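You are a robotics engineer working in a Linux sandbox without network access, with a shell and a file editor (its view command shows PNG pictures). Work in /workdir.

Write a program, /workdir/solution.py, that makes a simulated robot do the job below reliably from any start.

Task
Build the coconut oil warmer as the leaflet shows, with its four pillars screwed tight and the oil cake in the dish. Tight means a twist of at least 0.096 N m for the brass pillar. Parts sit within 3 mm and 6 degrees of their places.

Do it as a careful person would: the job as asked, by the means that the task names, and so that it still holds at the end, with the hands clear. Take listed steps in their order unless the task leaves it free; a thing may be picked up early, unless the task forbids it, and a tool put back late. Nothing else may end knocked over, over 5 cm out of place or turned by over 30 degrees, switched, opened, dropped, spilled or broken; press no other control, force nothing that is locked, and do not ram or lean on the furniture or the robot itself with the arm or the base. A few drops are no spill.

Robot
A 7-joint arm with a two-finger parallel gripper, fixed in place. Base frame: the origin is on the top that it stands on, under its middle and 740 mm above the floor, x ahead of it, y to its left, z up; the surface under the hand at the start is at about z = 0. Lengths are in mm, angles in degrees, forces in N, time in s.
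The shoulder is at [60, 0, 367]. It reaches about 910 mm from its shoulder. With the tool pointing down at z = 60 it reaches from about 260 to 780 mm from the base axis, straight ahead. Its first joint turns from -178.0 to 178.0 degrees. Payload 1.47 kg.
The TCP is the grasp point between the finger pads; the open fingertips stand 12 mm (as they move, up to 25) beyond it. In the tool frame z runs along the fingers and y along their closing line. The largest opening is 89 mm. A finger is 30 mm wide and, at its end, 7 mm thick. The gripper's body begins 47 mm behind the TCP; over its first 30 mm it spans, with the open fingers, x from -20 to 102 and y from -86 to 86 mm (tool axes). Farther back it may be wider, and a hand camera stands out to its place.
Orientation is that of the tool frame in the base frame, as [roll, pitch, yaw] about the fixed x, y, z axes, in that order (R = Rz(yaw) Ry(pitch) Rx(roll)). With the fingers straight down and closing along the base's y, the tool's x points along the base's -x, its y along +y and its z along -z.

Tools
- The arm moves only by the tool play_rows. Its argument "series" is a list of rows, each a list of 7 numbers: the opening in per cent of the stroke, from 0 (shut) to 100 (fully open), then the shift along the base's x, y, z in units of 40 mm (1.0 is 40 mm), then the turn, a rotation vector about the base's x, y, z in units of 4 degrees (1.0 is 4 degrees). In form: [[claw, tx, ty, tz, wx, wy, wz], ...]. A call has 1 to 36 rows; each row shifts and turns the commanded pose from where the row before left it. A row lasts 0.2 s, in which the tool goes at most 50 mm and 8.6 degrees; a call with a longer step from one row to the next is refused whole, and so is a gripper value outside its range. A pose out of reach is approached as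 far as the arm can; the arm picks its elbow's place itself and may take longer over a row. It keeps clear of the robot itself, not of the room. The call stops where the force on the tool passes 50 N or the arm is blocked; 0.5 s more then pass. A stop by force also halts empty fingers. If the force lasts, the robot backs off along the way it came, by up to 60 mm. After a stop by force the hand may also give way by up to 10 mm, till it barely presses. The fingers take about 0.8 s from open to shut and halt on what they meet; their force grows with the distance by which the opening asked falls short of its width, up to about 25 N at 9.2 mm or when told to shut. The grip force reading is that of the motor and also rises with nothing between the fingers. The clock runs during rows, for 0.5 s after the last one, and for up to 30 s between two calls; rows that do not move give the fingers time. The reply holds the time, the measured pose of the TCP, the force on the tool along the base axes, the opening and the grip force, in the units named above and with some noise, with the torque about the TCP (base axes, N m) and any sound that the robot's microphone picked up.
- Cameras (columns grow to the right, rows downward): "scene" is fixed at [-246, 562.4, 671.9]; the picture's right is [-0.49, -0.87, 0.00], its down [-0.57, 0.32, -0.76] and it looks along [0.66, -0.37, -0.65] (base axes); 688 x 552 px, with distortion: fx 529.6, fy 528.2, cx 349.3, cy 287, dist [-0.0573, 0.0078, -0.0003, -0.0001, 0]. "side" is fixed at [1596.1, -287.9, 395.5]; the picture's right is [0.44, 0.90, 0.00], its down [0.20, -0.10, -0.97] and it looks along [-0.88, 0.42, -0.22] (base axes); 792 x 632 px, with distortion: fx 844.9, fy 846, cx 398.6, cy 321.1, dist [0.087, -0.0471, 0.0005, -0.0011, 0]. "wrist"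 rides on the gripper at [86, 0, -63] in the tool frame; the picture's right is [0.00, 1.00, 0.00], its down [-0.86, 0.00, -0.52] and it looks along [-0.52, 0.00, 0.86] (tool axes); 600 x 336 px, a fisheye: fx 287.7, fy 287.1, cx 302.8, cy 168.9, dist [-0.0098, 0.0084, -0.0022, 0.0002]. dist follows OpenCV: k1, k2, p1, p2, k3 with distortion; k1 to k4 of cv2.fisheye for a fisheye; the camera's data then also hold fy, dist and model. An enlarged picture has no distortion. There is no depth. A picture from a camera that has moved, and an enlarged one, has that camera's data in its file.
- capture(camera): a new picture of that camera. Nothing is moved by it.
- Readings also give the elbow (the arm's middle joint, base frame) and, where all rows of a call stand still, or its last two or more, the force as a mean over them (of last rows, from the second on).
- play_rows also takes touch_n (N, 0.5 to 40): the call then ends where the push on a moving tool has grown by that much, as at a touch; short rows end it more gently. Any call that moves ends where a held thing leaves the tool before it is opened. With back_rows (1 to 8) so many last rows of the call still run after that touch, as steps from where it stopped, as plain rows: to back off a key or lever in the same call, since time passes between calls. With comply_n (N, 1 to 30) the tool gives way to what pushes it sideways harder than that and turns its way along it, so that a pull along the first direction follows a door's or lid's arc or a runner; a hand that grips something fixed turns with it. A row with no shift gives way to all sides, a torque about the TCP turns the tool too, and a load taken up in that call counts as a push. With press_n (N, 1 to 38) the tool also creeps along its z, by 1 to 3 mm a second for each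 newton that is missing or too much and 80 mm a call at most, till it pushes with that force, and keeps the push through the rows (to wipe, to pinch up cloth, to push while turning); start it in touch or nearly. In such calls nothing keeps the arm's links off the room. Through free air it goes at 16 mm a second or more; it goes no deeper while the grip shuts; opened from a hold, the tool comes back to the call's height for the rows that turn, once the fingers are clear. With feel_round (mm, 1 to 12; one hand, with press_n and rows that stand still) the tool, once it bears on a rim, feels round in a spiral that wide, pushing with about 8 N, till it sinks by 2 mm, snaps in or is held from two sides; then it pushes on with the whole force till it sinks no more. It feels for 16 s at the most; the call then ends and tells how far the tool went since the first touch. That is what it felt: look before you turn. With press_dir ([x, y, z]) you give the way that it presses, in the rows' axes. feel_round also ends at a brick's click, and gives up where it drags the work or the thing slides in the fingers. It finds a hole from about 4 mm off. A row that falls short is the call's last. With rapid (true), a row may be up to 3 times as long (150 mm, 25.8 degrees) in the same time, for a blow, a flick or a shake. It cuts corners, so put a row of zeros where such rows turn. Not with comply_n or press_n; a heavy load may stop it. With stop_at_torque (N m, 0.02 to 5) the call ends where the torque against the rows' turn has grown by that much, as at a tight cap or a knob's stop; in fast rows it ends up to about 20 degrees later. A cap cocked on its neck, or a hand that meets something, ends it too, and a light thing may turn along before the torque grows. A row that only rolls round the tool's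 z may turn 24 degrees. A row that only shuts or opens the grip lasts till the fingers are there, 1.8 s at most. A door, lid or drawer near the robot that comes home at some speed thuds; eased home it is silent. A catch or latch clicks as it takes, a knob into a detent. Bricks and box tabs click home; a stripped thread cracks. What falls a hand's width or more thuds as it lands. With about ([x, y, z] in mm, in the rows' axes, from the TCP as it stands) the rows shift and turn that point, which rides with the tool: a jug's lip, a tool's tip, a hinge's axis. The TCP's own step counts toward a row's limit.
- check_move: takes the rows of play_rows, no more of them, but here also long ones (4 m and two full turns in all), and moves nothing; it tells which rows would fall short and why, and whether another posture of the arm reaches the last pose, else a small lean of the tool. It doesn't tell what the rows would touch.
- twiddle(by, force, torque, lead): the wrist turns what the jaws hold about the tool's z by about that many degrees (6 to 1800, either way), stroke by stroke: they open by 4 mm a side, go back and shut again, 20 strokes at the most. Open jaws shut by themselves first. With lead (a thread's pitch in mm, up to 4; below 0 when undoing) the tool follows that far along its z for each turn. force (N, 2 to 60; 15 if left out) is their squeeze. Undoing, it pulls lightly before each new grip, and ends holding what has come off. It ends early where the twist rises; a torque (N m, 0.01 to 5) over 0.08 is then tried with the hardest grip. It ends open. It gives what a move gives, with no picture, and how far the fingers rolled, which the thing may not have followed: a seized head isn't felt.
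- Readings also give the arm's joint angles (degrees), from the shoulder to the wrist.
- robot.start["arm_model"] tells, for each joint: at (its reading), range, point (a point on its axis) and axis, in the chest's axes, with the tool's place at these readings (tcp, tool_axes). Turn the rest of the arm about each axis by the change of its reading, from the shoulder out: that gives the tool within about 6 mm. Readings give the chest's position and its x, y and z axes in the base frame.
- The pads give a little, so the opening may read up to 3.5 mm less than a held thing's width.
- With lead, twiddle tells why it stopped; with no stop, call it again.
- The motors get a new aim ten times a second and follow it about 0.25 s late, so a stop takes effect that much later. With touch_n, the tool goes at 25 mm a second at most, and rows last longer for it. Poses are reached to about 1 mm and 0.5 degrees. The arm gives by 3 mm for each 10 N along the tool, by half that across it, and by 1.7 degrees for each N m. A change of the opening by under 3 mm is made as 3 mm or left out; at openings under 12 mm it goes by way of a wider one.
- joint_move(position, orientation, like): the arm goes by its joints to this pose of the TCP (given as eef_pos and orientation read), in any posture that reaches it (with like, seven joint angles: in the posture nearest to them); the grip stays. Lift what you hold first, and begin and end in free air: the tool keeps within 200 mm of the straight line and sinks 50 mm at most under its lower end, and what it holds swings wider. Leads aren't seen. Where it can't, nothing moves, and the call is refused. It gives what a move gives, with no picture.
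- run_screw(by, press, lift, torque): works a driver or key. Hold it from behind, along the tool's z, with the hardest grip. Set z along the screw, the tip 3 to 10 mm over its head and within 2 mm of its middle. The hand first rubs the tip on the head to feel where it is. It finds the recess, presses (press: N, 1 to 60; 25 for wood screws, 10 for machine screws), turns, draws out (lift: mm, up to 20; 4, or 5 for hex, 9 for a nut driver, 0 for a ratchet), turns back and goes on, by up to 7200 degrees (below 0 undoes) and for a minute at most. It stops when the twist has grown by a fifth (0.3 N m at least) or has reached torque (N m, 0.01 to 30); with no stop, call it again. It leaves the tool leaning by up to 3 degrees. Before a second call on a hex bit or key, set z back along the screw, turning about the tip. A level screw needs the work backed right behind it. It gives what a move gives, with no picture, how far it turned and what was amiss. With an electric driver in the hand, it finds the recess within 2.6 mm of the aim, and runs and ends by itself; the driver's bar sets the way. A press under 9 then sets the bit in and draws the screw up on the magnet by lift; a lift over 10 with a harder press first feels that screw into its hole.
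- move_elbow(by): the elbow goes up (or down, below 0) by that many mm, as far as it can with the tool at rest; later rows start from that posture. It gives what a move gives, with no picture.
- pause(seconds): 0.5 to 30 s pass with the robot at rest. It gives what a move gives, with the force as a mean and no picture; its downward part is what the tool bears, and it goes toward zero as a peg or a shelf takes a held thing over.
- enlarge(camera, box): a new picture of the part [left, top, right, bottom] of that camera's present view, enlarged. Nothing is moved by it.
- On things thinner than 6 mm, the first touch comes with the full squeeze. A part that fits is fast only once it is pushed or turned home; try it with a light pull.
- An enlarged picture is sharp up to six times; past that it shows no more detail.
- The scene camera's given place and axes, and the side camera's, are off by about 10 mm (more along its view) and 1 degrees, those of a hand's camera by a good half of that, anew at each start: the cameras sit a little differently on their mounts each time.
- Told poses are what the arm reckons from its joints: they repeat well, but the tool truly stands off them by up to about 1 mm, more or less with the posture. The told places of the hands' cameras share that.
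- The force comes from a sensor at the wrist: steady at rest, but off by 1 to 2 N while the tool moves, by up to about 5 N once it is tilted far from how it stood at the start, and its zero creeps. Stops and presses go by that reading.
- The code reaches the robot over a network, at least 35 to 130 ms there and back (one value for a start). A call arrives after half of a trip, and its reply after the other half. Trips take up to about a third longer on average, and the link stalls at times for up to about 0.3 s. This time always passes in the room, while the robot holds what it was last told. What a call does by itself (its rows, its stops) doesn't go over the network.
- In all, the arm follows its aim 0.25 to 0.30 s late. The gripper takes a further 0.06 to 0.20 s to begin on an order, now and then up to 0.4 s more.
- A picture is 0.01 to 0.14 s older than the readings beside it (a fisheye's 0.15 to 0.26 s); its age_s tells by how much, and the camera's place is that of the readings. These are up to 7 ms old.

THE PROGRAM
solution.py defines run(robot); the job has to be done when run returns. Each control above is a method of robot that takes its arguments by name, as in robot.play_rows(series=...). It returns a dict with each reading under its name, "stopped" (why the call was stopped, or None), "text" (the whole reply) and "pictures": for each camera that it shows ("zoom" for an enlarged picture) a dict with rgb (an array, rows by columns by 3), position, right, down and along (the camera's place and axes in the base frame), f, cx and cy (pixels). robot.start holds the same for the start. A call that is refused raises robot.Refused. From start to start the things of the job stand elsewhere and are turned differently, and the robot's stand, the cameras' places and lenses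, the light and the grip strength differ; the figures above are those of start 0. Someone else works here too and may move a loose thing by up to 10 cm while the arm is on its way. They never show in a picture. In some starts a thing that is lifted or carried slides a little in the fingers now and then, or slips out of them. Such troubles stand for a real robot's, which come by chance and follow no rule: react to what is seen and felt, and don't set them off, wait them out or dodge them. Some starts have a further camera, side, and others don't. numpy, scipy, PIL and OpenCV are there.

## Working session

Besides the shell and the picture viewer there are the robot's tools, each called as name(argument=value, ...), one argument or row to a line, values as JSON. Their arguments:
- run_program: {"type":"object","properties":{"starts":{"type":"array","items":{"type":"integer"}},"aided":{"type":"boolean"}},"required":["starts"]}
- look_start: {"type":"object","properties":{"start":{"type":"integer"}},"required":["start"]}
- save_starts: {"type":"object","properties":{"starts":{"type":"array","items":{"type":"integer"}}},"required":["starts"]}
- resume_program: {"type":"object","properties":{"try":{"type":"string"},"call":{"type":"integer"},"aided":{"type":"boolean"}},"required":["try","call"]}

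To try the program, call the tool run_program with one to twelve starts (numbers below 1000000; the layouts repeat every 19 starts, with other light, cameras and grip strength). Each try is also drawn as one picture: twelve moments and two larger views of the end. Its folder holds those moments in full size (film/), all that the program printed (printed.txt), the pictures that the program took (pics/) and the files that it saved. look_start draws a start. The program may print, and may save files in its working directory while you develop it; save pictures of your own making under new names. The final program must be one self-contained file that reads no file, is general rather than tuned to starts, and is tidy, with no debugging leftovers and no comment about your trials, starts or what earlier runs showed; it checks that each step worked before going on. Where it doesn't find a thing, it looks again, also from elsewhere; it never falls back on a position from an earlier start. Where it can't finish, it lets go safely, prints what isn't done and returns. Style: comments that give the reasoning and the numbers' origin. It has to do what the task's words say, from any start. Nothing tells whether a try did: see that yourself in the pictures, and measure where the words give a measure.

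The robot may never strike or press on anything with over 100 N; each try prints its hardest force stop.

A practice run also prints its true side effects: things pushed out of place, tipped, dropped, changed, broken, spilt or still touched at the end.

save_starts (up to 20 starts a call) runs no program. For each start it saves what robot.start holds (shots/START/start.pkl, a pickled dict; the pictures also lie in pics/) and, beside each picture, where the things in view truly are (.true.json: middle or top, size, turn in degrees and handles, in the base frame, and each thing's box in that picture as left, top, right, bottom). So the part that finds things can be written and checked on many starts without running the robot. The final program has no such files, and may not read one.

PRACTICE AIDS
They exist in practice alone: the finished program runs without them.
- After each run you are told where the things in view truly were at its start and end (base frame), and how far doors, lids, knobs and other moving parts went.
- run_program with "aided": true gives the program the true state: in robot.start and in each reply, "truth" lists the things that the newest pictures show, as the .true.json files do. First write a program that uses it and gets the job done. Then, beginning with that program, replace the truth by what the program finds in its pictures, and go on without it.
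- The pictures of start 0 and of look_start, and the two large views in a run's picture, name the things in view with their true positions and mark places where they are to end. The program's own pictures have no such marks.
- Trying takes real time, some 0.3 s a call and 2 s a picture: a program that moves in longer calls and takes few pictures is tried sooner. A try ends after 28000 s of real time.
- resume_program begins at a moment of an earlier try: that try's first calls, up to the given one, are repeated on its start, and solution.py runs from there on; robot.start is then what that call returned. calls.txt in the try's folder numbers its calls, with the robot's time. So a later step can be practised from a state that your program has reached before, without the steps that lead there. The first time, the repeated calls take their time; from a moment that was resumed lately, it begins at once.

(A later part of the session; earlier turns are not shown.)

run_program(
  starts=[80,100,101,102,103,104,105,106,107,108,109],
)

```text
start 80: the program ran to its end; ended at 1314 s after 700 calls; force stops 0; side effects: none; picture: runs/045_start80/film.png
truly, at the start (base frame, mm): slate base middle [432.0, 81.0, 23.0], turned -80.0 degrees; candle cup middle [405.0, 306.0, 7.0], turned -114.0 degrees; tealight middle [659.0, 28.0, 9.0], turned 88.0 degrees; glass chimney middle [750.0, 264.0, 28.0], turned -159.0 degrees; top plate middle [568.0, 313.0, 16.0], turned 13.0 degrees; teal dish middle [214.0, 327.0, 21.0], turned -124.0 degrees; coconut oil cake middle [87.0, 342.0, 9.0], turned -113.0 degrees; teal lid middle [646.0, 184.0, 15.0], turned -94.0 degrees; round brush middle [242.0, 203.0, 69.0], turned -7.0 degrees; oil dipper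 middle [297.0, 196.0, 63.0], turned -7.0 degrees; brass pillar middle [179.0, 154.0, 50.0], turned -7.0 degrees; brass pillar middle [235.0, 147.0, 50.0], turned -7.0 degrees; brass pillar middle [290.0, 140.0, 50.0], turned -7.0 degrees; brass pillar middle [186.0, 209.0, 50.0], turned -7.0 degrees; leaflet middle [486.0, 557.0, 133.0], turned -12.0 degrees; parts block middle [238.0, 175.0, 11.0], turned -7.0 degrees
truly, at the end (base frame, mm): slate base middle [425.0, 78.0, 23.0], turned -78.0 degrees; candle cup middle [419.0, 105.0, 27.0], turned -144.0 degrees; tealight middle [419.0, 105.0, 35.0], turned 99.0 degrees; glass chimney middle [418.0, 106.0, 48.0], turned -167.0 degrees; top plate middle [419.0, 106.0, 102.0], turned 12.0 degrees; teal dish middle [419.0, 106.0, 117.0], turned -136.0 degrees; coconut oil cake middle [419.0, 108.0, 119.0], turned 179.0 degrees; teal lid middle [419.0, 106.0, 147.0], turned -92.0 degrees; round brush middle [474.0, 8.0, 84.0], turned -58.0 degrees; oil dipper middle [408.0, -7.0, 78.0], turned -48.0 degrees; brass pillar middle [473.0, 70.0, 65.0], turned 173.0 degrees; brass pillar middle [383.0, 51.0, 65.0], turned 114.0 degrees; brass pillar middle [364.0, 142.0, 65.0], turned -31.0 degrees; brass pillar middle [454.0, 160.0, 65.0], turned -17.0 degrees

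start 100: the program ran to its end; ended at 1164 s after 640 calls; force stops 0; side effects: none; picture: runs/045_start100/film.png
truly, at the start (base frame, mm): slate base middle [515.0, 311.0, 23.0], turned -92.0 degrees; candle cup middle [543.0, 102.0, 7.0], turned 104.0 degrees; tealight middle [870.0, 24.0, 9.0], turned -137.0 degrees; glass chimney middle [661.0, 303.0, 28.0], turned -162.0 degrees; top plate middle [807.0, 292.0, 16.0], turned 24.0 degrees; teal dish middle [204.0, -13.0, 21.0], turned -13.0 degrees; coconut oil cake middle [303.0, 359.0, 9.0], turned -167.0 degrees; teal lid middle [697.0, 51.0, 15.0], turned -69.0 degrees; round brush middle [292.0, 233.0, 69.0], turned -4.0 degrees; oil dipper middle [348.0, 229.0, 63.0], turned -4.0 degrees; brass pillar middle [232.0, 181.0, 50.0], turned -4.0 degrees; brass pillar middle [288.0, 177.0, 50.0], turned -4.0 degrees; brass pillar middle [344.0, 173.0, 50.0], turned -4.0 degrees; brass pillar middle [236.0, 237.0, 50.0], turned -4.0 degrees; parts block middle [290.0, 205.0, 11.0], turned -4.0 degrees
truly, at the end (base frame, mm): slate base middle [515.0, 311.0, 23.0], turned -92.0 degrees; candle cup middle [517.0, 340.0, 27.0], turned 93.0 degrees; tealight middle [517.0, 339.0, 35.0], turned -99.0 degrees; glass chimney middle [516.0, 340.0, 48.0], turned -175.0 degrees; top plate middle [516.0, 339.0, 102.0], turned 88.0 degrees; teal dish middle [516.0, 340.0, 117.0], turned -5.0 degrees; coconut oil cake middle [516.0, 340.0, 119.0], turned 168.0 degrees; teal lid middle [516.0, 340.0, 147.0], turned -45.0 degrees; round brush middle [545.0, 230.0, 84.0], turned -22.0 degrees; oil dipper middle [477.0, 232.0, 78.0], turned -14.0 degrees; brass pillar middle [560.0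, 291.0, 65.0], turned -35.0 degrees; brass pillar middle [468.0, 295.0, 65.0], turned -27.0 degrees; brass pillar middle [472.0, 387.0, 65.0], turned -35.0 degrees; brass pillar middle [564.0, 383.0, 65.0], turned 0.0 degrees

start 101: the program ran to its end; ended at 1170 s after 610 calls; force stops 0; side effects: none; picture: runs/045_start101/film.png
truly, at the start (base frame, mm): slate base middle [517.0, -164.0, 23.0], turned 128.0 degrees; candle cup middle [504.0, 162.0, 7.0], turned 117.0 degrees; tealight middle [798.0, -178.0, 9.0], turned -150.0 degrees; glass chimney middle [883.0, -72.0, 28.0], turned -165.0 degrees; top plate middle [678.0, 59.0, 16.0], turned -18.0 degrees; teal dish middle [183.0, 29.0, 21.0], turned -9.0 degrees; coconut oil cake middle [45.0, -176.0, 9.0], turned -145.0 degrees; teal lid middle [828.0, 94.0, 15.0], turned 15.0 degrees; round brush middle [371.0, 125.0, 69.0], turned -28.0 degrees; oil dipper middle [420.0, 98.0, 63.0], turned -28.0 degrees; brass pillar middle [295.0, 102.0, 50.0], turned -28.0 degrees; brass pillar middle [344.0, 75.0, 50.0], turned -28.0 degrees; brass pillar middle [394.0, 49.0, 50.0], turned -28.0 degrees; brass pillar middle [321.0, 151.0, 50.0], turned -28.0 degrees; leaflet middle [401.0, 311.0, 133.0], turned 2.0 degrees; parts block middle [358.0, 100.0, 11.0], turned -28.0 degrees
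truly, at the end (base frame, mm): slate base middle [513.0, -164.0, 23.0], turned 127.0 degrees; candle cup middle [531.0, -187.0, 27.0], turned 54.0 degrees; tealight middle [530.0, -186.0, 35.0], turned -11.0 degrees; glass chimney middle [531.0, -187.0, 48.0], turned -178.0 degrees; top plate middle [530.0, -187.0, 102.0], turned -53.0 degrees; teal dish middle [530.0, -187.0, 117.0], turned -43.0 degrees; coconut oil cake middle [530.0, -187.0, 119.0], turned -63.0 degrees; teal lid middle [531.0, -187.0, 147.0], turned -18.0 degrees; round brush middle [437.0, -121.0, 84.0], turned -53.0 degrees; oil dipper middle [492.0, -80.0, 78.0], turned -54.0 degrees; brass pillar middle [466.0, -178.0, 65.0], turned -87.0 degrees; brass pillar middle [539.0, -122.0, 65.0], turned -86.0 degrees; brass pillar middle [595.0, -195.0, 65.0], turned -72.0 degrees; brass pillar middle [521.0, -251.0, 65.0], turned -56.0 degrees

start 102: the program ran to its end; ended at 1201 s after 613 calls; force stops 0; side effects: none; picture: runs/045_start102/film.png
truly, at the start (base frame, mm): slate base middle [404.0, 337.0, 23.0], turned 148.0 degrees; candle cup middle [567.0, 124.0, 7.0], turned 42.0 degrees; tealight middle [448.0, 122.0, 9.0], turned -118.0 degrees; glass chimney middle [723.0, 358.0, 28.0], turned 7.0 degrees; top plate middle [519.0, 496.0, 16.0], turned 20.0 degrees; teal dish middle [178.0, 56.0, 21.0], turned 179.0 degrees; coconut oil cake middle [291.0, -71.0, 9.0], turned 157.0 degrees; teal lid middle [646.0, 212.0, 15.0], turned 84.0 degrees; round brush middle [232.0, 207.0, 69.0], turned 40.0 degrees; oil dipper middle [275.0, 242.0, 63.0], turned 40.0 degrees; brass pillar middle [225.0, 128.0, 50.0], turned 40.0 degrees; brass pillar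 middle [268.0, 164.0, 50.0], turned 40.0 degrees; brass pillar middle [311.0, 199.0, 50.0], turned 40.0 degrees; brass pillar middle [189.0, 171.0, 50.0], turned 40.0 degrees
truly, at the end (base frame, mm): slate base middle [403.0, 336.0, 23.0], turned 147.0 degrees; candle cup middle [427.0, 322.0, 27.0], turned 70.0 degrees; tealight middle [427.0, 322.0, 35.0], turned -89.0 degrees; glass chimney middle [425.0, 322.0, 48.0], turned 21.0 degrees; top plate middle [427.0, 321.0, 102.0], turned 57.0 degrees; teal dish middle [427.0, 321.0, 117.0], turned -163.0 degrees; coconut oil cake middle [427.0, 321.0, 119.0], turned -150.0 degrees; teal lid middle [428.0, 322.0, 147.0], turned 101.0 degrees; round brush middle [317.0, 350.0, 84.0], turned 47.0 degrees; oil dipper middle [355.0, 408.0, 78.0], turned 47.0 degrees; brass pillar middle [363.0, 307.0, 65.0], turned 58.0 degrees; brass pillar middle [413.0, 385.0, 65.0], turned 118.0 degrees; brass pillar middle [490.0, 335.0, 65.0], turned 87.0 degrees; brass pillar middle [441.0, 258.0, 65.0], turned 58.0 degrees; leaflet middle [265.0, 610.0, 133.0], turned 46.0 degrees; plate rest middle [518.0, 495.0, 6.0], turned 20.0 degrees

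start 103: the program ran to its end; ended at 1219 s after 609 calls; force stops 0; side effects: none; picture: runs/045_start103/film.png
truly, at the start (base frame, mm): slate base middle [377.0, -340.0, 23.0], turned 137.0 degrees; candle cup middle [487.0, -256.0, 7.0], turned -126.0 degrees; tealight middle [242.0, 19.0, 9.0], turned 70.0 degrees; glass chimney middle [362.0, -67.0, 28.0], turned -145.0 degrees; top plate middle [147.0, -187.0, 16.0], turned 135.0 degrees; teal dish middle [346.0, -502.0, 21.0], turned 166.0 degrees; coconut oil cake middle [621.0, -422.0, 9.0], turned 133.0 degrees; teal lid middle [200.0, -405.0, 15.0], turned -16.0 degrees; round brush middle [512.0, -516.0, 69.0], turned 122.0 degrees; oil dipper middle [482.0, -469.0, 63.0], turned 122.0 degrees; brass pillar middle [589.0, -533.0, 50.0], turned 122.0 degrees; brass pillar middle [559.0, -486.0, 50.0], turned 122.0 degrees; brass pillar middle [529.0, -439.0, 50.0], turned 122.0 degrees; brass pillar middle [542.0, -563.0, 50.0], turned 122.0 degrees; plate rest middle [147.0, -187.0, 6.0], turned 135.0 degrees
truly, at the end (base frame, mm): slate base middle [376.0, -340.0, 23.0], turned 137.0 degrees; candle cup middle [397.0, -359.0, 27.0], turned -139.0 degrees; tealight middle [397.0, -359.0, 35.0], turned 27.0 degrees; glass chimney middle [396.0, -359.0, 48.0], turned -177.0 degrees; top plate middle [397.0, -360.0, 102.0], turned 137.0 degrees; teal dish middle [398.0, -360.0, 117.0], turned -177.0 degrees; coconut oil cake middle [397.0, -359.0, 119.0], turned 119.0 degrees; teal lid middle [399.0, -360.0, 147.0], turned 11.0 degrees; round brush middle [294.0, -310.0, 84.0], turned 117.0 degrees; oil dipper middle [341.0, -261.0, 78.0], turned 122.0 degrees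; brass pillar middle [332.0, -361.0, 65.0], turned 101.0 degrees; brass pillar middle [395.0, -294.0, 65.0], turned 90.0 degrees; brass pillar middle [462.0, -358.0, 65.0], turned 67.0 degrees; brass pillar middle [399.0, -425.0, 65.0], turned 116.0 degrees

start 104: the program ran to its end; ended at 1179 s after 604 calls; force stops 0; side effects: none; picture: runs/045_start104/film.png
truly, at the start (base frame, mm): slate base middle [426.0, 304.0, 23.0], turned 84.0 degrees; candle cup middle [339.0, 134.0, 7.0], turned -50.0 degrees; tealight middle [28.0, 331.0, 9.0], turned 3.0 degrees; glass chimney middle [262.0, 330.0, 28.0], turned 94.0 degrees; top plate middle [211.0, 149.0, 16.0], turned 147.0 degrees; teal dish middle [752.0, 170.0, 21.0], turned -152.0 degrees; coconut oil cake middle [616.0, 338.0, 9.0], turned -24.0 degrees; teal lid middle [342.0, 29.0, 15.0], turned 83.0 degrees; round brush middle [486.0, 44.0, 69.0], turned -180.0 degrees; oil dipper middle [430.0, 43.0, 63.0], turned -180.0 degrees; brass pillar middle [542.0, 100.0, 50.0], turned -180.0 degrees; brass pillar middle [486.0, 100.0, 50.0], turned -180.0 degrees; brass pillar middle [430.0, 99.0, 50.0], turned -180.0 degrees; brass pillar middle [542.0, 44.0, 50.0], turned -180.0 degrees
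truly, at the end (base frame, mm): slate base middle [426.0, 303.0, 23.0], turned 84.0 degrees; candle cup middle [424.0, 276.0, 27.0], turned -65.0 degrees; tealight middle [424.0, 277.0, 35.0], turned -83.0 degrees; glass chimney middle [423.0, 275.0, 48.0], turned 37.0 degrees; top plate middle [424.0, 276.0, 102.0], turned 84.0 degrees; teal dish middle [423.0, 276.0, 117.0], turned -127.0 degrees; coconut oil cake middle [423.0, 276.0, 119.0], turned -21.0 degrees; teal lid middle [423.0, 276.0, 147.0], turned 147.0 degrees; round brush middle [400.0, 386.0, 84.0], turned -136.0 degrees; oil dipper middle [468.0, 379.0, 78.0], turned -153.0 degrees; brass pillar middle [382.0, 326.0, 65.0], turned -155.0 degrees; brass pillar middle [474.0, 317.0, 65.0], turned 172.0 degrees; brass pillar middle [465.0, 225.0, 65.0], turned 139.0 degrees; brass pillar middle [373.0, 234.0, 65.0], turned -139.0 degrees

start 105: the program ran to its end; ended at 1191 s after 624 calls; force stops 0; side effects: none; picture: runs/045_start105/film.png
truly, at the start (base frame, mm): slate base middle [555.0, -140.0, 23.0], turned 138.0 degrees; candle cup middle [362.0, -265.0, 7.0], turned -70.0 degrees; tealight middle [403.0, 67.0, 9.0], turned 170.0 degrees; glass chimney middle [258.0, 151.0, 28.0], turned 165.0 degrees; top plate middle [283.0, -97.0, 16.0], turned 158.0 degrees; teal dish middle [545.0, -386.0, 21.0], turned 25.0 degrees; coconut oil cake middle [759.0, -115.0, 9.0], turned -177.0 degrees; teal lid middle [412.0, -203.0, 15.0], turned 136.0 degrees; round brush middle [658.0, -357.0, 69.0], turned 143.0 degrees; oil dipper middle [613.0, -324.0, 63.0], turned 143.0 degrees; brass pillar middle [736.0, -346.0, 50.0], turned 143.0 degrees; brass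 pillar middle [691.0, -312.0, 50.0], turned 143.0 degrees; brass pillar middle [647.0, -279.0, 50.0], turned 143.0 degrees; brass pillar middle [703.0, -391.0, 50.0], turned 143.0 degrees; leaflet middle [328.0, -494.0, 133.0], turned 142.0 degrees; plate rest middle [283.0, -97.0, 6.0], turned 158.0 degrees
truly, at the end (base frame, mm): slate base middle [555.0, -140.0, 23.0], turned 138.0 degrees; candle cup middle [576.0, -160.0, 27.0], turned -62.0 degrees; tealight middle [576.0, -160.0, 35.0], turned 124.0 degrees; glass chimney middle [576.0, -160.0, 48.0], turned 74.0 degrees; top plate middle [576.0, -160.0, 102.0], turned 48.0 degrees; teal dish middle [577.0, -160.0, 117.0], turned 23.0 degrees; coconut oil cake middle [576.0, -160.0, 119.0], turned 166.0 degrees; teal lid middle [577.0, -160.0, 147.0], turned 145.0 degrees; round brush middle [473.0, -112.0, 84.0], turned 157.0 degrees; oil dipper middle [518.0, -61.0, 78.0], turned 160.0 degrees; brass pillar middle [511.0, -162.0, 65.0], turned 173.0 degrees; brass pillar middle [572.0, -94.0, 65.0], turned 118.0 degrees; brass pillar middle [641.0, -155.0, 65.0], turned 95.0 degrees; brass pillar middle [579.0, -224.0, 65.0], turned 149.0 degrees

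start 106: the program ran to its end; ended at 1203 s after 628 calls; force stops 0; side effects: none; picture: runs/045_start106/film.png
truly, at the start (base frame, mm): slate base middle [440.0, 235.0, 23.0], turned 180.0 degrees; candle cup middle [385.0, 395.0, 7.0], turned 79.0 degrees; tealight middle [283.0, 284.0, 9.0], turned 4.0 degrees; glass chimney middle [414.0, 92.0, 28.0], turned 120.0 degrees; top plate middle [255.0, 99.0, 16.0], turned -174.0 degrees; teal dish middle [600.0, 100.0, 21.0], turned 180.0 degrees; coconut oil cake middle [695.0, 75.0, 9.0], turned 19.0 degrees; teal lid middle [246.0, 384.0, 15.0], turned -172.0 degrees; round brush middle [716.0, 238.0, 69.0], turned -163.0 degrees; oil dipper middle [662.0, 222.0, 63.0], turned -163.0 degrees; brass pillar middle [753.0, 308.0, 50.0], turned -163.0 degrees; brass pillar middle [699.0, 292.0, 50.0], turned -163.0 degrees; brass pillar middle [646.0, 275.0, 50.0], turned -163.0 degrees; brass pillar middle [769.0, 255.0, 50.0], turned -163.0 degrees; leaflet middle [365.0, -112.0, 133.0], turned 174.0 degrees; plate rest middle [255.0, 99.0, 6.0], turned -174.0 degrees
truly, at the end (base frame, mm): slate base middle [440.0, 235.0, 23.0], turned 180.0 degrees; candle cup middle [468.0, 235.0, 27.0], turned 39.0 degrees; tealight middle [467.0, 236.0, 35.0], turned -39.0 degrees; glass chimney middle [468.0, 235.0, 48.0], turned 120.0 degrees; top plate middle [468.0, 235.0, 102.0], turned 0.0 degrees; teal dish middle [468.0, 235.0, 117.0], turned -160.0 degrees; coconut oil cake middle [467.0, 235.0, 119.0], turned 37.0 degrees; teal lid middle [468.0, 236.0, 147.0], turned 163.0 degrees; round brush middle [360.0, 201.0, 84.0], turned -150.0 degrees; oil dipper middle [359.0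, 268.0, 78.0], turned -141.0 degrees; brass pillar middle [422.0, 189.0, 65.0], turned -139.0 degrees; brass pillar middle [422.0, 281.0, 65.0], turned 173.0 degrees; brass pillar middle [514.0, 281.0, 65.0], turned 143.0 degrees; brass pillar middle [514.0, 189.0, 65.0], turned -157.0 degrees

start 107: the program ran to its end; ended at 1228 s after 675 calls; force stops 0; side effects: none; picture: runs/045_start107/film.png
truly, at the start (base frame, mm): slate base middle [542.0, 63.0, 23.0], turned 87.0 degrees; candle cup middle [445.0, 383.0, 7.0], turned 173.0 degrees; tealight middle [149.0, 256.0, 9.0], turned 74.0 degrees; glass chimney middle [285.0, 323.0, 28.0], turned 156.0 degrees; top plate middle [305.0, 66.0, 16.0], turned 159.0 degrees; teal dish middle [868.0, 36.0, 21.0], turned 147.0 degrees; coconut oil cake middle [630.0, 360.0, 9.0], turned 145.0 degrees; teal lid middle [384.0, 233.0, 15.0], turned 171.0 degrees; round brush middle [752.0, 199.0, 69.0], turned -173.0 degrees; oil dipper middle [696.0, 192.0, 63.0], turned -173.0 degrees; brass pillar middle [800.0, 261.0, 50.0], turned -173.0 degrees; brass pillar middle [745.0, 254.0, 50.0], turned -173.0 degrees; brass pillar middle [689.0, 247.0, 50.0], turned -173.0 degrees; brass pillar middle [807.0, 205.0, 50.0], turned -173.0 degrees; plate rest middle [305.0, 66.0, 6.0], turned 159.0 degrees
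truly, at the end (base frame, mm): slate base middle [542.0, 63.0, 23.0], turned 87.0 degrees; candle cup middle [541.0, 36.0, 27.0], turned 130.0 degrees; tealight middle [540.0, 36.0, 35.0], turned 8.0 degrees; glass chimney middle [541.0, 36.0, 48.0], turned 105.0 degrees; top plate middle [541.0, 35.0, 102.0], turned 87.0 degrees; teal dish middle [541.0, 35.0, 117.0], turned 4.0 degrees; coconut oil cake middle [540.0, 35.0, 119.0], turned 125.0 degrees; teal lid middle [540.0, 35.0, 147.0], turned 138.0 degrees; round brush middle [512.0, 145.0, 84.0], turned -173.0 degrees; oil dipper middle [581.0, 142.0, 78.0], turned -173.0 degrees; brass pillar middle [497.0, 84.0, 65.0], turned -159.0 degrees; brass pillar middle [589.0, 79.0, 65.0], turned 112.0 degrees; brass pillar middle [584.0, -13.0, 65.0], turned 114.0 degrees; brass pillar middle [492.0, -8.0, 65.0], turned 175.0 degrees; parts block middle [748.0, 226.0, 11.0], turned -173.0 degrees

start 108: the program ran to its end; ended at 1154 s after 605 calls; force stops 0; side effects: none; picture: runs/045_start108/film.png
truly, at the start (base frame, mm): slate base middle [376.0, 354.0, 23.0], turned 96.0 degrees; candle cup middle [157.0, 316.0, 7.0], turned -70.0 degrees; tealight middle [175.0, 392.0, 9.0], turned 58.0 degrees; glass chimney middle [276.0, 543.0, 28.0], turned 1.0 degrees; top plate middle [189.0, 196.0, 16.0], turned 170.0 degrees; teal dish middle [573.0, 199.0, 21.0], turned -127.0 degrees; coconut oil cake middle [784.0, 235.0, 9.0], turned -111.0 degrees; teal lid middle [-4.0, 330.0, 15.0], turned -153.0 degrees; round brush middle [652.0, 291.0, 69.0], turned 176.0 degrees; oil dipper middle [596.0, 294.0, 63.0], turned 176.0 degrees; brass pillar middle [712.0, 343.0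, 50.0], turned 176.0 degrees; brass pillar middle [656.0, 347.0, 50.0], turned 176.0 degrees; brass pillar middle [600.0, 350.0, 50.0], turned 176.0 degrees; brass pillar middle [708.0, 287.0, 50.0], turned 176.0 degrees; plate rest middle [189.0, 196.0, 6.0], turned 170.0 degrees
truly, at the end (base frame, mm): slate base middle [377.0, 354.0, 23.0], turned 96.0 degrees; candle cup middle [379.0, 326.0, 27.0], turned -124.0 degrees; tealight middle [379.0, 327.0, 35.0], turned 2.0 degrees; glass chimney middle [380.0, 326.0, 48.0], turned -52.0 degrees; top plate middle [380.0, 326.0, 102.0], turned 6.0 degrees; teal dish middle [381.0, 326.0, 117.0], turned -101.0 degrees; coconut oil cake middle [381.0, 326.0, 119.0], turned -87.0 degrees; teal lid middle [381.0, 327.0, 147.0], turned 153.0 degrees; round brush middle [335.0, 430.0, 84.0], turned -154.0 degrees; oil dipper middle [402.0, 437.0, 78.0], turned -164.0 degrees; brass pillar middle [329.0, 367.0, 65.0], turned -150.0 degrees; brass pillar middle [421.0, 377.0, 65.0], turned 176.0 degrees; brass pillar middle [431.0, 285.0, 65.0], turned 150.0 degrees; brass pillar middle [339.0, 275.0, 65.0], turned -161.0 degrees

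start 109: the program ran to its end; ended at 1117 s after 593 calls; force stops 0; side effects: none; picture: runs/045_start109/film.png
truly, at the start (base frame, mm): slate base middle [429.0, 196.0, 23.0], turned -45.0 degrees; candle cup middle [355.0, 407.0, 7.0], turned -32.0 degrees; tealight middle [280.0, 459.0, 9.0], turned -124.0 degrees; glass chimney middle [115.0, 425.0, 28.0], turned 47.0 degrees; top plate middle [219.0, 187.0, 16.0], turned 178.0 degrees; teal dish middle [654.0, 78.0, 21.0], turned -126.0 degrees; coconut oil cake middle [590.0, 426.0, 9.0], turned -1.0 degrees; teal lid middle [49.0, 289.0, 15.0], turned 150.0 degrees; round brush middle [676.0, 206.0, 69.0], turned -180.0 degrees; oil dipper middle [620.0, 206.0, 63.0], turned -180.0 degrees; brass pillar middle [732.0, 262.0, 50.0], turned -180.0 degrees; brass pillar middle [676.0, 262.0, 50.0], turned -180.0 degrees; brass pillar middle [620.0, 262.0, 50.0], turned -180.0 degrees; brass pillar middle [732.0, 206.0, 50.0], turned -180.0 degrees; plate rest middle [219.0, 187.0, 6.0], turned 178.0 degrees
truly, at the end (base frame, mm): slate base middle [429.0, 195.0, 23.0], turned -45.0 degrees; candle cup middle [410.0, 215.0, 27.0], turned -57.0 degrees; tealight middle [409.0, 215.0, 35.0], turned -157.0 degrees; glass chimney middle [410.0, 216.0, 48.0], turned -8.0 degrees; top plate middle [409.0, 215.0, 102.0], turned 135.0 degrees; teal dish middle [410.0, 216.0, 117.0], turned -99.0 degrees; coconut oil cake middle [410.0, 215.0, 119.0], turned -6.0 degrees; teal lid middle [410.0, 216.0, 147.0], turned 85.0 degrees; round brush middle [509.0, 162.0, 84.0], turned -175.0 degrees; oil dipper middle [461.0, 114.0, 78.0], turned 175.0 degrees; brass pillar middle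 [474.0, 215.0, 65.0], turned -173.0 degrees; brass pillar middle [409.0, 150.0, 65.0], turned 155.0 degrees; brass pillar middle [344.0, 216.0, 65.0], turned 145.0 degrees; brass pillar middle [409.0, 280.0, 65.0], turned -153.0 degrees; parts block middle [676.0, 234.0, 11.0], turned -180.0 degrees; leaflet middle [446.0, -111.0, 133.0], turned -169.0 degrees
```

```bash
cd /workdir/dev; cat meas.py; head -c 900 m42.txt; echo; for d in ../runs/045_start*; do echo "$d: $(wc -c < $d/printed.txt) bytes printed, $(grep -c twiddle $d/calls.txt) twiddles"; cat $d/printed.txt; done; python3 rec.py 045; cat rec.py
```

```text
import numpy as np,sys
# slate x y yaw | cup tealight chimney plate dish cake lid brush dipper pillars*4 (x y z) | plate yaw
Z=dict(cup=27,tealight=35,chimney=48,plate=102,dish=117,cake=119,lid=147,brush=84,dipper=78,p1=65,p2=65,p3=65,p4=65)
for line in open(sys.argv[1]):
    v=np.array(line.replace(',',' ').split(),float); s,(x,y,a),P,py=int(v[0]),v[1:4],v[4:43].reshape(13,3),v[43]
    c,n=np.cos(np.radians(a)),np.sin(np.radians(a)); L=(P[:,:2]-[x,y])@np.array([[c,-n],[n,c]]); out={}
    for (k,z),l,p in zip(Z.items(),L,P):
        goals=[(80,34)] if k=='brush' else [(80,-34)] if k=='dipper' else [(-28+i,j) for i in(46,-46) for j in(46,-46)] if k[1].isdigit() else [(-28,0)]
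        out[k]=min(np.linalg.norm([*(l-g),p[2]-z]) for g in goals)
    k=max(out,key=out.get); print(s,'worst',k,round(out[k],1),'mm; plate turn',(py-a+45)%90-45)
80 431 82 -80 427 109 27 427 109 35 426 109 48 427 111 102 428 111 117 431 111 119 428 112 147 479 9 84 412 -2 78 480 73 65 389 56 65 373 147 65 463 163 65 10
90 428 195 -45 408 215 27 408 215 35 409 214 48 408 214 102 408 214 117 408 214 119 409 214 147 508 162 84 461 114 78 474 214 65 409 149 65 343 214 65 408 279 65 135
91 488 249 -90 488 277 27 488 277 35 488 277 48 488 277 102 488 278 117 487 277 119 487 278 147 521 169 84 453 169 78 534 231 65 442 231 65 442 323 65 534 323 65 89
92 510 126 95 513 98 27 512 98 35 513 98 48 512 98 102 513 98 117 512 97 119 513 98 147 469 203 84 537 208 78 463 140 65 554 147 65 562 56 65 470 48 65 -175
93 388 -166 -154 414 -155 27 414 -154 35 414 -154 48 413 -153 102 414 -154 117 413 -154 119 415 -154 147 330 -231 84 301 -171 78 392 -216 65 352 -133 65 435 -93 65 475 -176 65 116
94 465 282 179 493 281 27 494 281 35 494 281 48 494 282 102 494 283 117 4
../runs/045_start100: 0 bytes printed, 8 twiddles
../runs/045_start101: 0 bytes printed, 8 twiddles
../runs/045_start102: 0 bytes printed, 8 twiddles
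../runs/045_start103: 0 bytes printed, 8 twiddles
../runs/045_start104: 0 bytes printed, 8 twiddles
../runs/045_start105: 0 bytes printed, 8 twiddles
../runs/045_start106: 0 bytes printed, 8 twiddles
../runs/045_start107: 0 bytes printed, 8 twiddles
../runs/045_start108: 0 bytes printed, 8 twiddles
../runs/045_start109: 0 bytes printed, 8 twiddles
../runs/045_start80: 0 bytes printed, 8 twiddles
tart100 wide pictures after the survey: [('280', '712.4')] long pauses: [('270', '703.1')]
tart101 wide pictures after the survey: [] long pauses: []
tart102 wide pictures after the survey: [] long pauses: []
tart103 wide pictures after the survey: [] long pauses: []
tart104 wide pictures after the survey: [] long pauses: []
tart105 wide pictures after the survey: [] long pauses: [('364', '864.5')]
tart106 wide pictures after the survey: [('498', '1037.0')] long pauses: [('489', '1027.7')]
tart107 wide pictures after the survey: [] long pauses: [('127', '270.4')]
tart108 wide pictures after the survey: [] long pauses: []
tart109 wide pictures after the survey: [] long pauses: []
start80 wide pictures after the survey: [('295', '799.7'), ('454', '1007.6'), ('459', '1010.1'), ('467', '1019.8'), ('472', '1026.9')] long pauses: [('284', '789.6'), ('449', '1000.8')]
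import sys,glob
for d in sorted(glob.glob(f'/workdir/runs/{sys.argv[1]}_start*')):
    L=[l.split() for l in open(d+'/calls.txt') if l[0].isdigit()]; first=next(float(l[1]) for l in L if l[3]=='twiddle')
    T=[float(l[1]) for l in L]
    print(d[-7:],'wide pictures after the survey:',[(l[0],l[1]) for l in L if l[3]=='capture' and float(l[1])>first-75],
          'long pauses:',[(l[0],l[1]) for l,t in zip(L[1:],T) if l[3]=='pause' and float(l[1])-t>1.45 and float(l[1])-t<1.9][:6])
```

View /workdir/runs/045_start80/film.png

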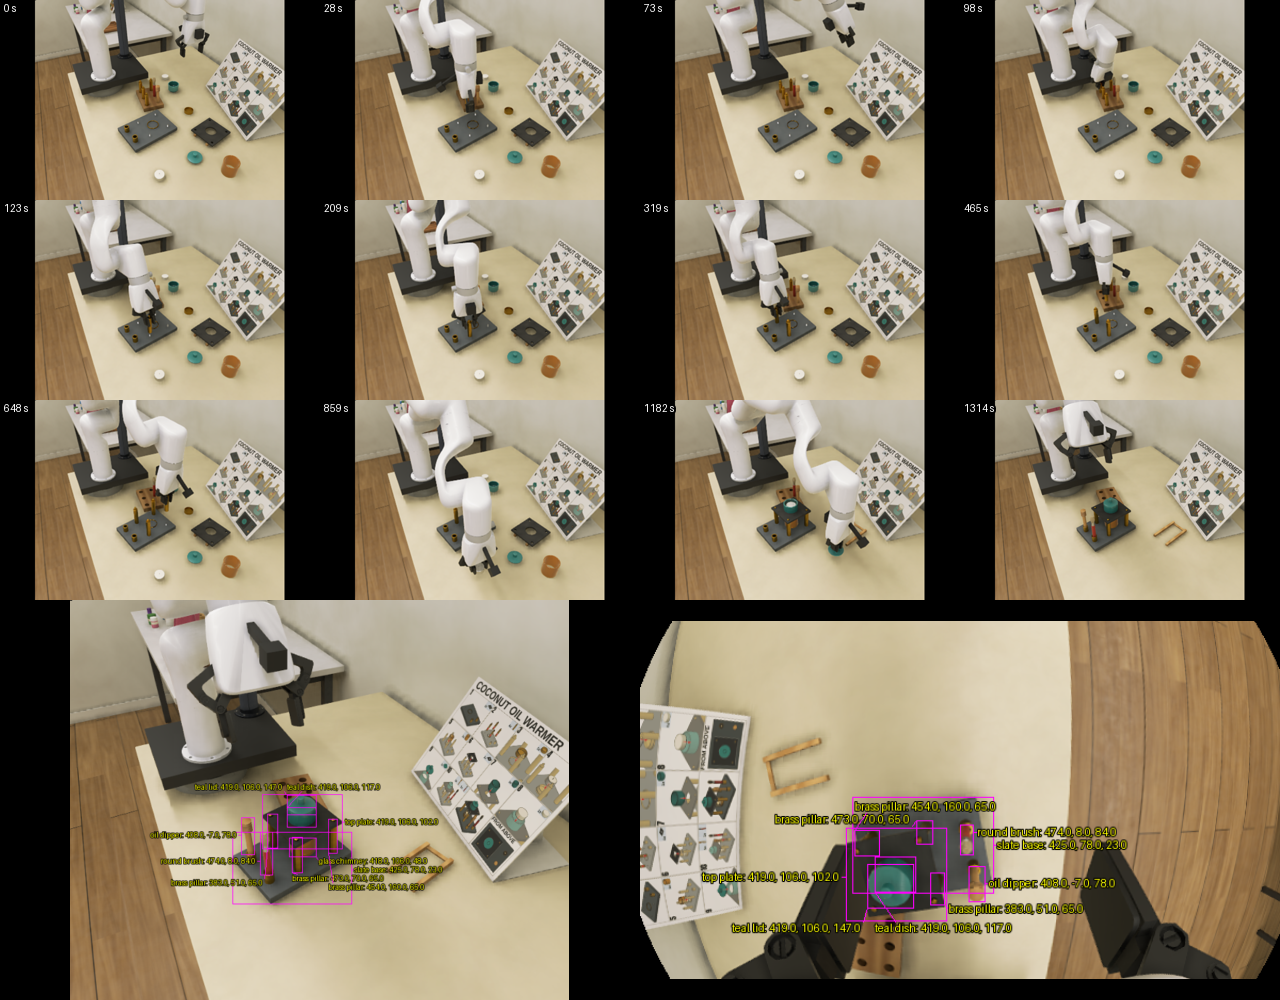

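```bash
cd /workdir/dev; cat > m45.txt <<'EOF'
80 425 78 -78 419 105 27 419 105 35 418 106 48 419 106 102 419 106 117 419 108 119 419 106 147 474 8 84 408 -7 78 473 70 65 383 51 65 364 142 65 454 160 65 12
100 515 311 -92 517 340 27 517 339 35 516 340 48 516 339 102 516 340 117 516 340 119 516 340 147 545 230 84 477 232 78 560 291 65 468 295 65 472 387 65 564 383 65 88
101 513 -164 127 531 -187 27 530 -186 35 531 -187 48 530 -187 102 530 -187 117 530 -187 119 531 -187 147 437 -121 84 492 -80 78 466 -178 65 539 -122 65 595 -195 65 521 -251 65 -53
102 403 336 147 427 322 27 427 322 35 425 322 48 427 321 102 427 321 117 427 321 119 428 322 147 317 350 84 355 408 78 363 307 65 413 385 65 490 335 65 441 258 65 57
103 376 -340 137 397 -359 27 397 -359 35 396 -359 48 397 -360 102 398 -360 117 397 -359 119 399 -360 147 294 -310 84 341 -261 78 332 -361 65 395 -294 65 462 -358 65 399 -425 65 137
104 426 303 84 424 276 27 424 277 35 423 275 48 424 276 102 423 276 117 423 276 119 423 276 147 400 386 84 468 379 78 382 326 65 474 317 65 465 225 65 373 234 65 84
105 555 -140 138 576 -160 27 576 -160 35 576 -160 48 576 -160 102 577 -160 117 576 -160 119 577 -160 147 473 -112 84 518 -61 78 511 -162 65 572 -94 65 641 -155 65 579 -224 65 48
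106 440 235 180 468 235 27 467 236 35 468 235 48 468 235 102 468 235 117 467 235 119 468 236 147 360 201 84 359 268 78 422 189 65 422 281 65 514 281 65 514 189 65 0
107 542 63 87 541 36 27 540 36 35 541 36 48 541 35 102 541 35 117 540 35 119 540 35 147 512 145 84 581 142 78 497 84 65 589 79 65 584 -13 65 492 -8 65 87
108 377 354 96 379 326 27 379 327 35 380 326 48 380 326 102 381 326 117 381 326 119 381 327 147 335 430 84 402 437 78 329 367 65 421 377 65 431 285 65 339 275 65 6
109 429 195 -45 410 215 27 409 215 35 410 216 48 409 215 102 410 216 117 410 215 119 410 216 147 509 162 84 461 114 78 474 215 65 409 150 65 344 216 65 409 280 65 135
EOF
python3 meas.py m45.txt; sed -n 1600,1800p final.py
```

```text
80 worst cake 2.6 mm; plate turn 0.0
100 worst cup 1.4 mm; plate turn 0.0
101 worst cup 1.3 mm; plate turn 0.0
102 worst lid 2.0 mm; plate turn 0.0
103 worst lid 2.7 mm; plate turn 0.0
104 worst tealight 2.1 mm; plate turn 0.0
105 worst dish 1.7 mm; plate turn 0.0
106 worst dipper 1.4 mm; plate turn 0.0
107 worst dipper 1.2 mm; plate turn 0.0
108 worst lid 1.4 mm; plate turn 0.0
109 worst chimney 1.4 mm; plate turn 0.0

        def weigh(angle, lead, along, yaw):
            # Rolling, it goes half as far as the fingertips, and has to stay under their 30 mm.
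            way, rolls = toward(heading(axis) + angle), angle % 180 > 0
            gain = (lead + 12 if rolls else 40) * way
            place = top + along * axis - lead * way
            touch, move = shift(*place) @ tool_turn(heading(way) + yaw), gain * (1 + rolls)
            poses = [shift(*offset) @ touch for offset in (HOVER * UP, 30 * UP, 0 * UP, move)]
            if (world.arm_fits(poses) and min(world.gap(part, gain / 2), world.gap(part, gain)) > -1.5
                    and world.room(poses, hand_balls(0), but=[part])[0].min() > 1.5):
                crowding = 60 - clearance(world.known(but=part), skin + gain).mean()
                outcome = inverse(part.pose) @ touch, move, gain
                return 5 * crowding + awkwardness(touch), poses, outcome
            return None

        trials = [(abs(trial[2]) / 4, trial)
                  for trial in product(range(0, 360, 90), (4, 0, -4, -8), (0, 20, -20), (0, 180))]
        choice = lying(part.pose) and self.cheapest(trials, weigh)
        if not choice:
            part.lose()         # so that it is looked at anew
            raise Trouble(f"the hand has no way to the {part.kind}")
        touch, move, gain = choice
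        if self.approach(part, touch, 0):
            self.drag(part.pose @ touch, move, 6)
            part.put(shift(*gain) @ part.pose)
            if not self.scout.sight(part):
                part.lose()

    def pick(self, part):
        """Takes a part, unless it turns out not to be where it was thought."""
        arm, (width, tips) = self.arm, GRIPS[part.kind]
        choice = self.choose_grasp(part)
        if choice is None:
            # A pillar that has fallen among the others comes free once these are taken.
            for twin in self.world.things:
                racked = twin.kind == part.kind and twin is not part and twin.on is self.world["rack"]
                if racked and apart(twin.pose, part.pose) < 180 and self.choose_grasp(twin):
                    return part.trade(twin)
            return self.drag_clear(part)
        grasp, opening, out, _ = choice
        if not self.approach(part, grasp, opening):
            return
        self.reach_for(part.pose @ grasp)
        arm.grip(0)
        arm.rest()
        if not self.feels(part) or arm.opening > width + 5:
            raise Trouble(f"the fingers closed to {arm.opening} mm on the {part.kind}")
        part.likely = [part.pose]
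        # The fingers have centred the part between them.
        centre = 0 if part.round else PLATE_GRIP_OFFSET + (width - arm.opening) / 2
        local = inverse(arm.pose) @ part.pose
        part.on, part.local = arm.hand, shift(y=-centre - carry(local, tips * UP)[1]) @ local
        arm.go([out @ arm.aim], 6.0)
        arm.rest()
        self.check_hold(part)

    def feels(self, part):
        """Whether the shut fingers are still held apart by the part; the pads give by 3.5 mm."""
        return self.arm.opening > GRIPS[part.kind][0] - 6

    def check_hold(self, part):
        """Sees how a part lies in the fingers, where it may have slid or swung."""
        if not self.feels(part):
            raise Trouble(f"the {part.kind} has slipped out")
        view, before = self.arm.close_up(part, 10), part.local
        pivot = self.arm.pose @ shift(z=fingertip(self.arm.opening) - 8)
        trials = [(SURE - 0.05, before)]
        # Seen end-on, a part fits a false tilt about as well, so a freer fit has to be clearly better.
        for doubt, slide, swing in ((0, 1, 1), (0.04, 4, 4), (0.08, 12, 20)):
            part.local = before
            reach = [slide, 1, slide, min(swing / 2, 1.5), swing, 2 * (not part.round)]
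            trials.append((self.world.fit([view], part, reach, pivot) - doubt, part.local))
            if doubt and trials[-1][0] > 0.76:
                break
        part.local = best(trials)[1]

    # ---- seating a part

    def hand_at(self, part, seat, spin, fall):
        return shift(z=fall) @ seat.pose @ turn(z=spin) @ inverse(part.local)

    def choose_seating(self, part, seat):
        """The part's turn about its axis and its fall, with which the hand has room at a seat."""
        world, shut, opened = self.world, hand_balls(self.arm.opening), hand_balls(self.arm.opening + 9)

        def weigh(spin):
            for fall in range(seat.fall + 1):
                goal = self.hand_at(part, seat, spin, fall)
                poses = [shift(z=up) @ goal for up in (HOVER, 45, 25, 10, 0)]
                poses += [goal @ shift(z=-back) for back in (25, HOVER)]
                if not world.arm_fits(poses[::2]):
                    return None
                gaps, floor = world.room(poses, np.vstack([shut, opened]))
                if min(gaps.min(), floor.min()) > 0.7:
                    return 3 * fall + 2 * max(0, 12 - gaps[:4].min()), poses, (spin, fall)
            return None

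        return self.cheapest([(awkwardness(self.hand_at(part, seat, spin, 0)), [spin])
                              for spin in range(0, 360, 10 if part.round else 90)], weigh)

    def lower(self, part, seat, spin, fall):
        """Lowers a part into its seat by touch. False if it meets something higher, or nothing."""
        arm = self.arm
        goal = self.hand_at(part, seat, spin, fall)
        feet = [(0, 0, 0)] if part.round else [(*corner, 0) for corner in CORNERS]
        above = max(seat.depth - fall, 0) + 3
        arm.go([shift(z=arm.pose[2, 3] - goal[2, 3]) @ goal])
        arm.go([shift(z=above + 12) @ goal], 15.0)
        if arm.follow([shift(z=above) @ goal], 3.0, touch_n=5):
            return False
        arm.settle(shift(z=above) @ goal, carry(part.local, np.array(feet, float)))
        if not arm.follow([shift(z=-4.0 * (fall == 0)) @ goal], 1.5, touch_n=4) and not fall:
            return False
        # What is well inside a deep socket can only sink further once it is let go.
        slack = 8 if seat.depth > 20 and not fall else 2.5
        if arm.pose[2, 3] - goal[2, 3] > slack and self.feels(part) and not fall:
            arm.act("play_rows", series=[[arm.claw, 0, 0, 0, 0, 0, 0]] * 5,
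                    press_n=8, feel_round=3, press_dir=[0, 0, -1])
        return arm.pose[2, 3] - goal[2, 3] < slack and self.feels(part)

    def withdraw(self):
        self.arm.go([self.arm.pose @ shift(z=-25)], 6.0)
        self.arm.go([self.arm.aim @ shift(z=25 - HOVER)], 20.0)
        self.arm.rest()

    def place(self, part, seat):
        """Brings the held part to a seat. False if its grip doesn't suit that."""
        arm, scout = self.arm, self.scout
        choice = self.choose_seating(part, seat)
        if choice is None:
            return False
        spin, fall = choice
        expected = self.hand_at(part, seat, spin, fall)
        scout.travel(shift(z=HOVER) @ expected)
        self.check_hold(part)
        if seat.host and not scout.sight(self.slate):
            self.slate.lose()
            return True
        # After a slide in the fingers, the room round the hand has to be judged anew.
        if not alike(self.hand_at(part, seat, spin, fall), expected, 3, 3):
            return True
        if seat.host is None:
            self.lower_here()
        elif not self.lower(part, seat, spin, fall):
            raise Trouble(f"the {part.kind} won't go down into its place")
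        part.put(seat.pose @ turn(z=spin), seat.host)
        arm.grip(arm.opening + 9)
        self.withdraw()
        return True

    def put_down(self, part):
        """Sets a part on the table where it can be gripped better.

        It goes on its foot, or nearly so, or else on its side: best with its top toward the arm.
        """
        spots = [shift(*spot) @ turn(z=polar(shift(*spot))[1]) for spot in self.world.free_spots()]
        attitudes = [(0, 0)] + [(share * part.safe_lean, yaw) for share in (0.5, 1) for yaw in (0, 180)]
        attitudes += [(90, yaw) for yaw in (180, 160, -160, 0, 90, -90) if part.round]
        for (angle, yaw), spot in product(attitudes, spots):
            def leaning(angle):
                aside, up = np.sin(np.radians(angle)) * np.array([-part.height / 2, part.radius])
                return spot @ turn(z=yaw) @ shift(aside, 0, up) @ turn(y=angle)

            seat = Seat(None, leaning(angle), fall=int(5 + angle / 6))
            rest = leaning(90 * (angle == 90))
            if angle == 90 and any(alike(rest, earlier, 40, 15) for earlier in part.laid):
                continue        # lying so has led nowhere before
            regrip = self.choose_seating(part, seat) and self.choose_grasp(Thing(part.kind, rest))
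            if regrip and regrip[-1] < part.safe_lean and self.place(part, seat):
                if part is not self.world.held:
                    part.laid.append(rest)
                    part.likely, part.fallen = [rest], True
                    part.lose()         # it is still to be seen how it has settled
                return
        raise Trouble(f"there is no way to put the {part.kind} down")

    def confirm(self, part, seat):
        """Whether a look shows the part in its seat. What isn't seen there counts as lost."""
        scout, slate_seen = self.scout, False
        # A part that was found in its seat after a fall is taken to sit flat there.
        part.put(seat.pose @ turn(z=heading(part.pose[:, 0]) - heading(seat.pose[:, 0])), seat.host)
        # The slender parts lean as far as their fit allows, and show too little when seen end-on.
        margin, sway = (0.8, 4) if part.height > 80 else (seat.play, 0)
        here = [None] * int(apart(self.arm.pose, seat.pose) < 250)
        for lookout in here + scout.lookouts(seat.pose[:3, 3]):
            if (lookout is None or scout.try_travel(lookout)) and scout.sight(self.slate):
                slate_seen = True
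                if scout.sight(part, margin, sway):
                    return seat.holds(part)
        (part if slate_seen else self.slate).lose()
        return False

    def stand_over(self, place, opening):
        """Hovers with the tool upright over a place on the slate. Returns its turn there."""
        def weigh(attitude):
            poses = [shift(*place + [0, 0, up]) @ attitude for up in (HOVER, 0)]
            return (0, poses, attitude) if self.world.arm_fits(poses) else None

        attitudes = [tool_turn(yaw) for yaw in range(0, 360, 10)]
        attitude = self.cheapest([(awkwardness(shift(*place) @ a), [a]) for a in attitudes], weigh)
        if attitude is None:
```

```bash
cd /workdir/runs; p(){ echo "== $1 $2-$3"; sed -n "$2,$3p" 045_start$1/calls.txt | awk '{printf "%s:%s:%s ",$1,$2,substr($4,1,5)} END{print ""}'; }; p 100 258 295; p 105 350 385; p 106 478 510; p 107 110 165; p 80 270 305; p 80 435 480
```

```text
== 100 258-295
258:686.3:enlar 259:686.8:check 260:687.0:check 261:689.6:play_ 262:692.1:play_ 263:693.2:pause 264:693.3:enlar 265:694.2:play_ 266:698.2:play_ 267:699.0:play_ 268:700.5:play_ 269:701.6:pause 270:703.1:pause 271:705.9:play_ 272:706.1:check 273:708.9:play_ 274:710.0:pause 275:710.0:enlar 276:710.2:enlar 277:710.5:check 278:711.3:play_ 279:712.4:pause 280:712.4:captu 281:712.7:enlar 282:713.4:check 283:713.6:check 284:716.4:play_ 285:717.4:pause 286:717.5:enlar 287:718.4:play_ 288:722.2:play_ 289:723.0:play_ 290:723.8:play_ 291:724.5:play_ 292:725.3:play_ 293:727.0:play_ 294:728.0:pause 295:730.2:play_ 
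== 105 350-385
350:838.0:play_ 351:839.8:play_ 352:840.9:pause 353:841.1:enlar 354:841.5:enlar 355:842.9:play_ 356:845.1:play_ 357:846.6:play_ 358:847.4:play_ 359:848.3:play_ 360:849.1:play_ 361:850.0:play_ 362:852.3:play_ 363:862.9:play_ 364:864.5:pause 365:866.1:play_ 366:866.3:check 367:866.6:check 368:868.9:play_ 369:870.0:pause 370:870.1:enlar 371:870.6:enlar 372:871.3:check 373:871.5:check 374:872.4:play_ 375:873.6:pause 376:873.7:enlar 377:874.1:enlar 378:875.5:play_ 379:877.8:play_ 380:879.4:play_ 381:880.2:play_ 382:881.1:play_ 383:882.0:play_ 384:882.8:play_ 385:886.2:play_ 
== 106 478-510
478:1013.1:enlar 479:1013.5:check 480:1013.8:check 481:1016.6:play_ 482:1017.7:pause 483:1017.8:enlar 484:1018.8:play_ 485:1022.8:play_ 486:1023.6:play_ 487:1024.9:play_ 488:1026.1:pause 489:1027.7:pause 490:1030.5:play_ 491:1030.7:check 492:1033.5:play_ 493:1034.6:pause 494:1034.7:enlar 495:1035.0:check 496:1035.8:play_ 497:1036.9:pause 498:1037.0:captu 499:1037.3:enlar 500:1037.6:check 501:1037.8:check 502:1040.6:play_ 503:1041.6:move_ 504:1042.7:pause 505:1042.7:enlar 506:1043.6:play_ 507:1047.5:play_ 508:1048.3:play_ 509:1049.1:play_ 510:1050.0:play_ 
== 107 110-165
110:247.8:play_ 111:248.9:pause 112:251.1:play_ 113:252.2:pause 114:252.2:enlar 115:252.6:check 116:253.5:check 117:255.5:play_ 118:258.1:play_ 119:260.9:play_ 120:262.0:pause 121:262.0:enlar 122:262.4:enlar 123:263.6:play_ 124:265.8:play_ 125:267.6:play_ 126:268.8:play_ 127:270.4:pause 128:271.9:play_ 129:272.0:check 130:272.2:check 131:274.4:play_ 132:275.4:pause 133:275.5:enlar 134:275.9:enlar 135:276.3:check 136:276.4:check 137:278.0:play_ 138:279.1:pause 139:279.1:enlar 140:279.4:enlar 141:280.6:play_ 142:282.8:play_ 143:284.2:play_ 144:285.0:play_ 145:285.9:play_ 146:286.7:play_ 147:287.5:play_ 148:289.6:play_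 149:290.6:play_ 150:292.2:play_ 151:294.3:play_ 152:295.3:pause 153:295.4:enlar 154:295.8:enlar 155:296.0:check 156:296.1:check 157:297.7:play_ 158:298.8:pause 159:298.8:enlar 160:300.0:play_ 161:303.8:play_ 162:304.6:play_ 163:305.5:play_ 164:306.3:play_ 165:307.1:play_ 
== 80 270-305
270:769.5:twidd 271:771.1:play_ 272:773.1:play_ 273:774.2:pause 274:774.3:enlar 275:774.8:enlar 276:775.3:check 277:775.5:check 278:778.7:play_ 279:781.9:play_ 280:783.0:pause 281:783.1:enlar 282:784.0:play_ 283:788.0:play_ 284:789.6:pause 285:792.8:play_ 286:793.0:check 287:795.8:play_ 288:796.9:pause 289:796.9:enlar 290:797.2:enlar 291:797.4:enlar 292:797.7:check 293:798.5:play_ 294:799.6:pause 295:799.7:captu 296:800.0:enlar 297:800.5:check 298:800.7:check 299:803.5:play_ 300:804.6:pause 301:804.7:enlar 302:805.7:play_ 303:809.8:play_ 304:810.7:play_ 305:811.5:play_ 
== 80 435-480
435:980.0:check 436:982.3:play_ 437:984.7:play_ 438:985.8:pause 439:985.9:enlar 440:986.8:play_ 441:990.6:play_ 442:991.5:play_ 443:992.3:play_ 444:993.1:play_ 445:993.9:play_ 446:995.7:play_ 447:996.8:pause 448:999.2:play_ 449:1000.8:pause 450:1003.6:play_ 451:1003.8:check 452:1006.4:play_ 453:1007.5:pause 454:1007.6:captu 455:1008.0:check 456:1008.8:play_ 457:1009.9:pause 458:1010.0:enlar 459:1010.1:captu 460:1010.3:check 461:1012.3:play_ 462:1014.4:play_ 463:1016.4:play_ 464:1018.5:play_ 465:1019.6:pause 466:1019.7:enlar 467:1019.8:captu 468:1020.0:check 469:1025.7:play_ 470:1026.7:pause 471:1026.8:enlar 472:1026.9:captu 473:1040.8:check 474:1041.0:check 475:1043.8:play_ 476:1044.9:pause 477:1045.0:enlar 478:1045.9:play_ 479:1049.9:play_ 480:1050.8:play_ 
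```

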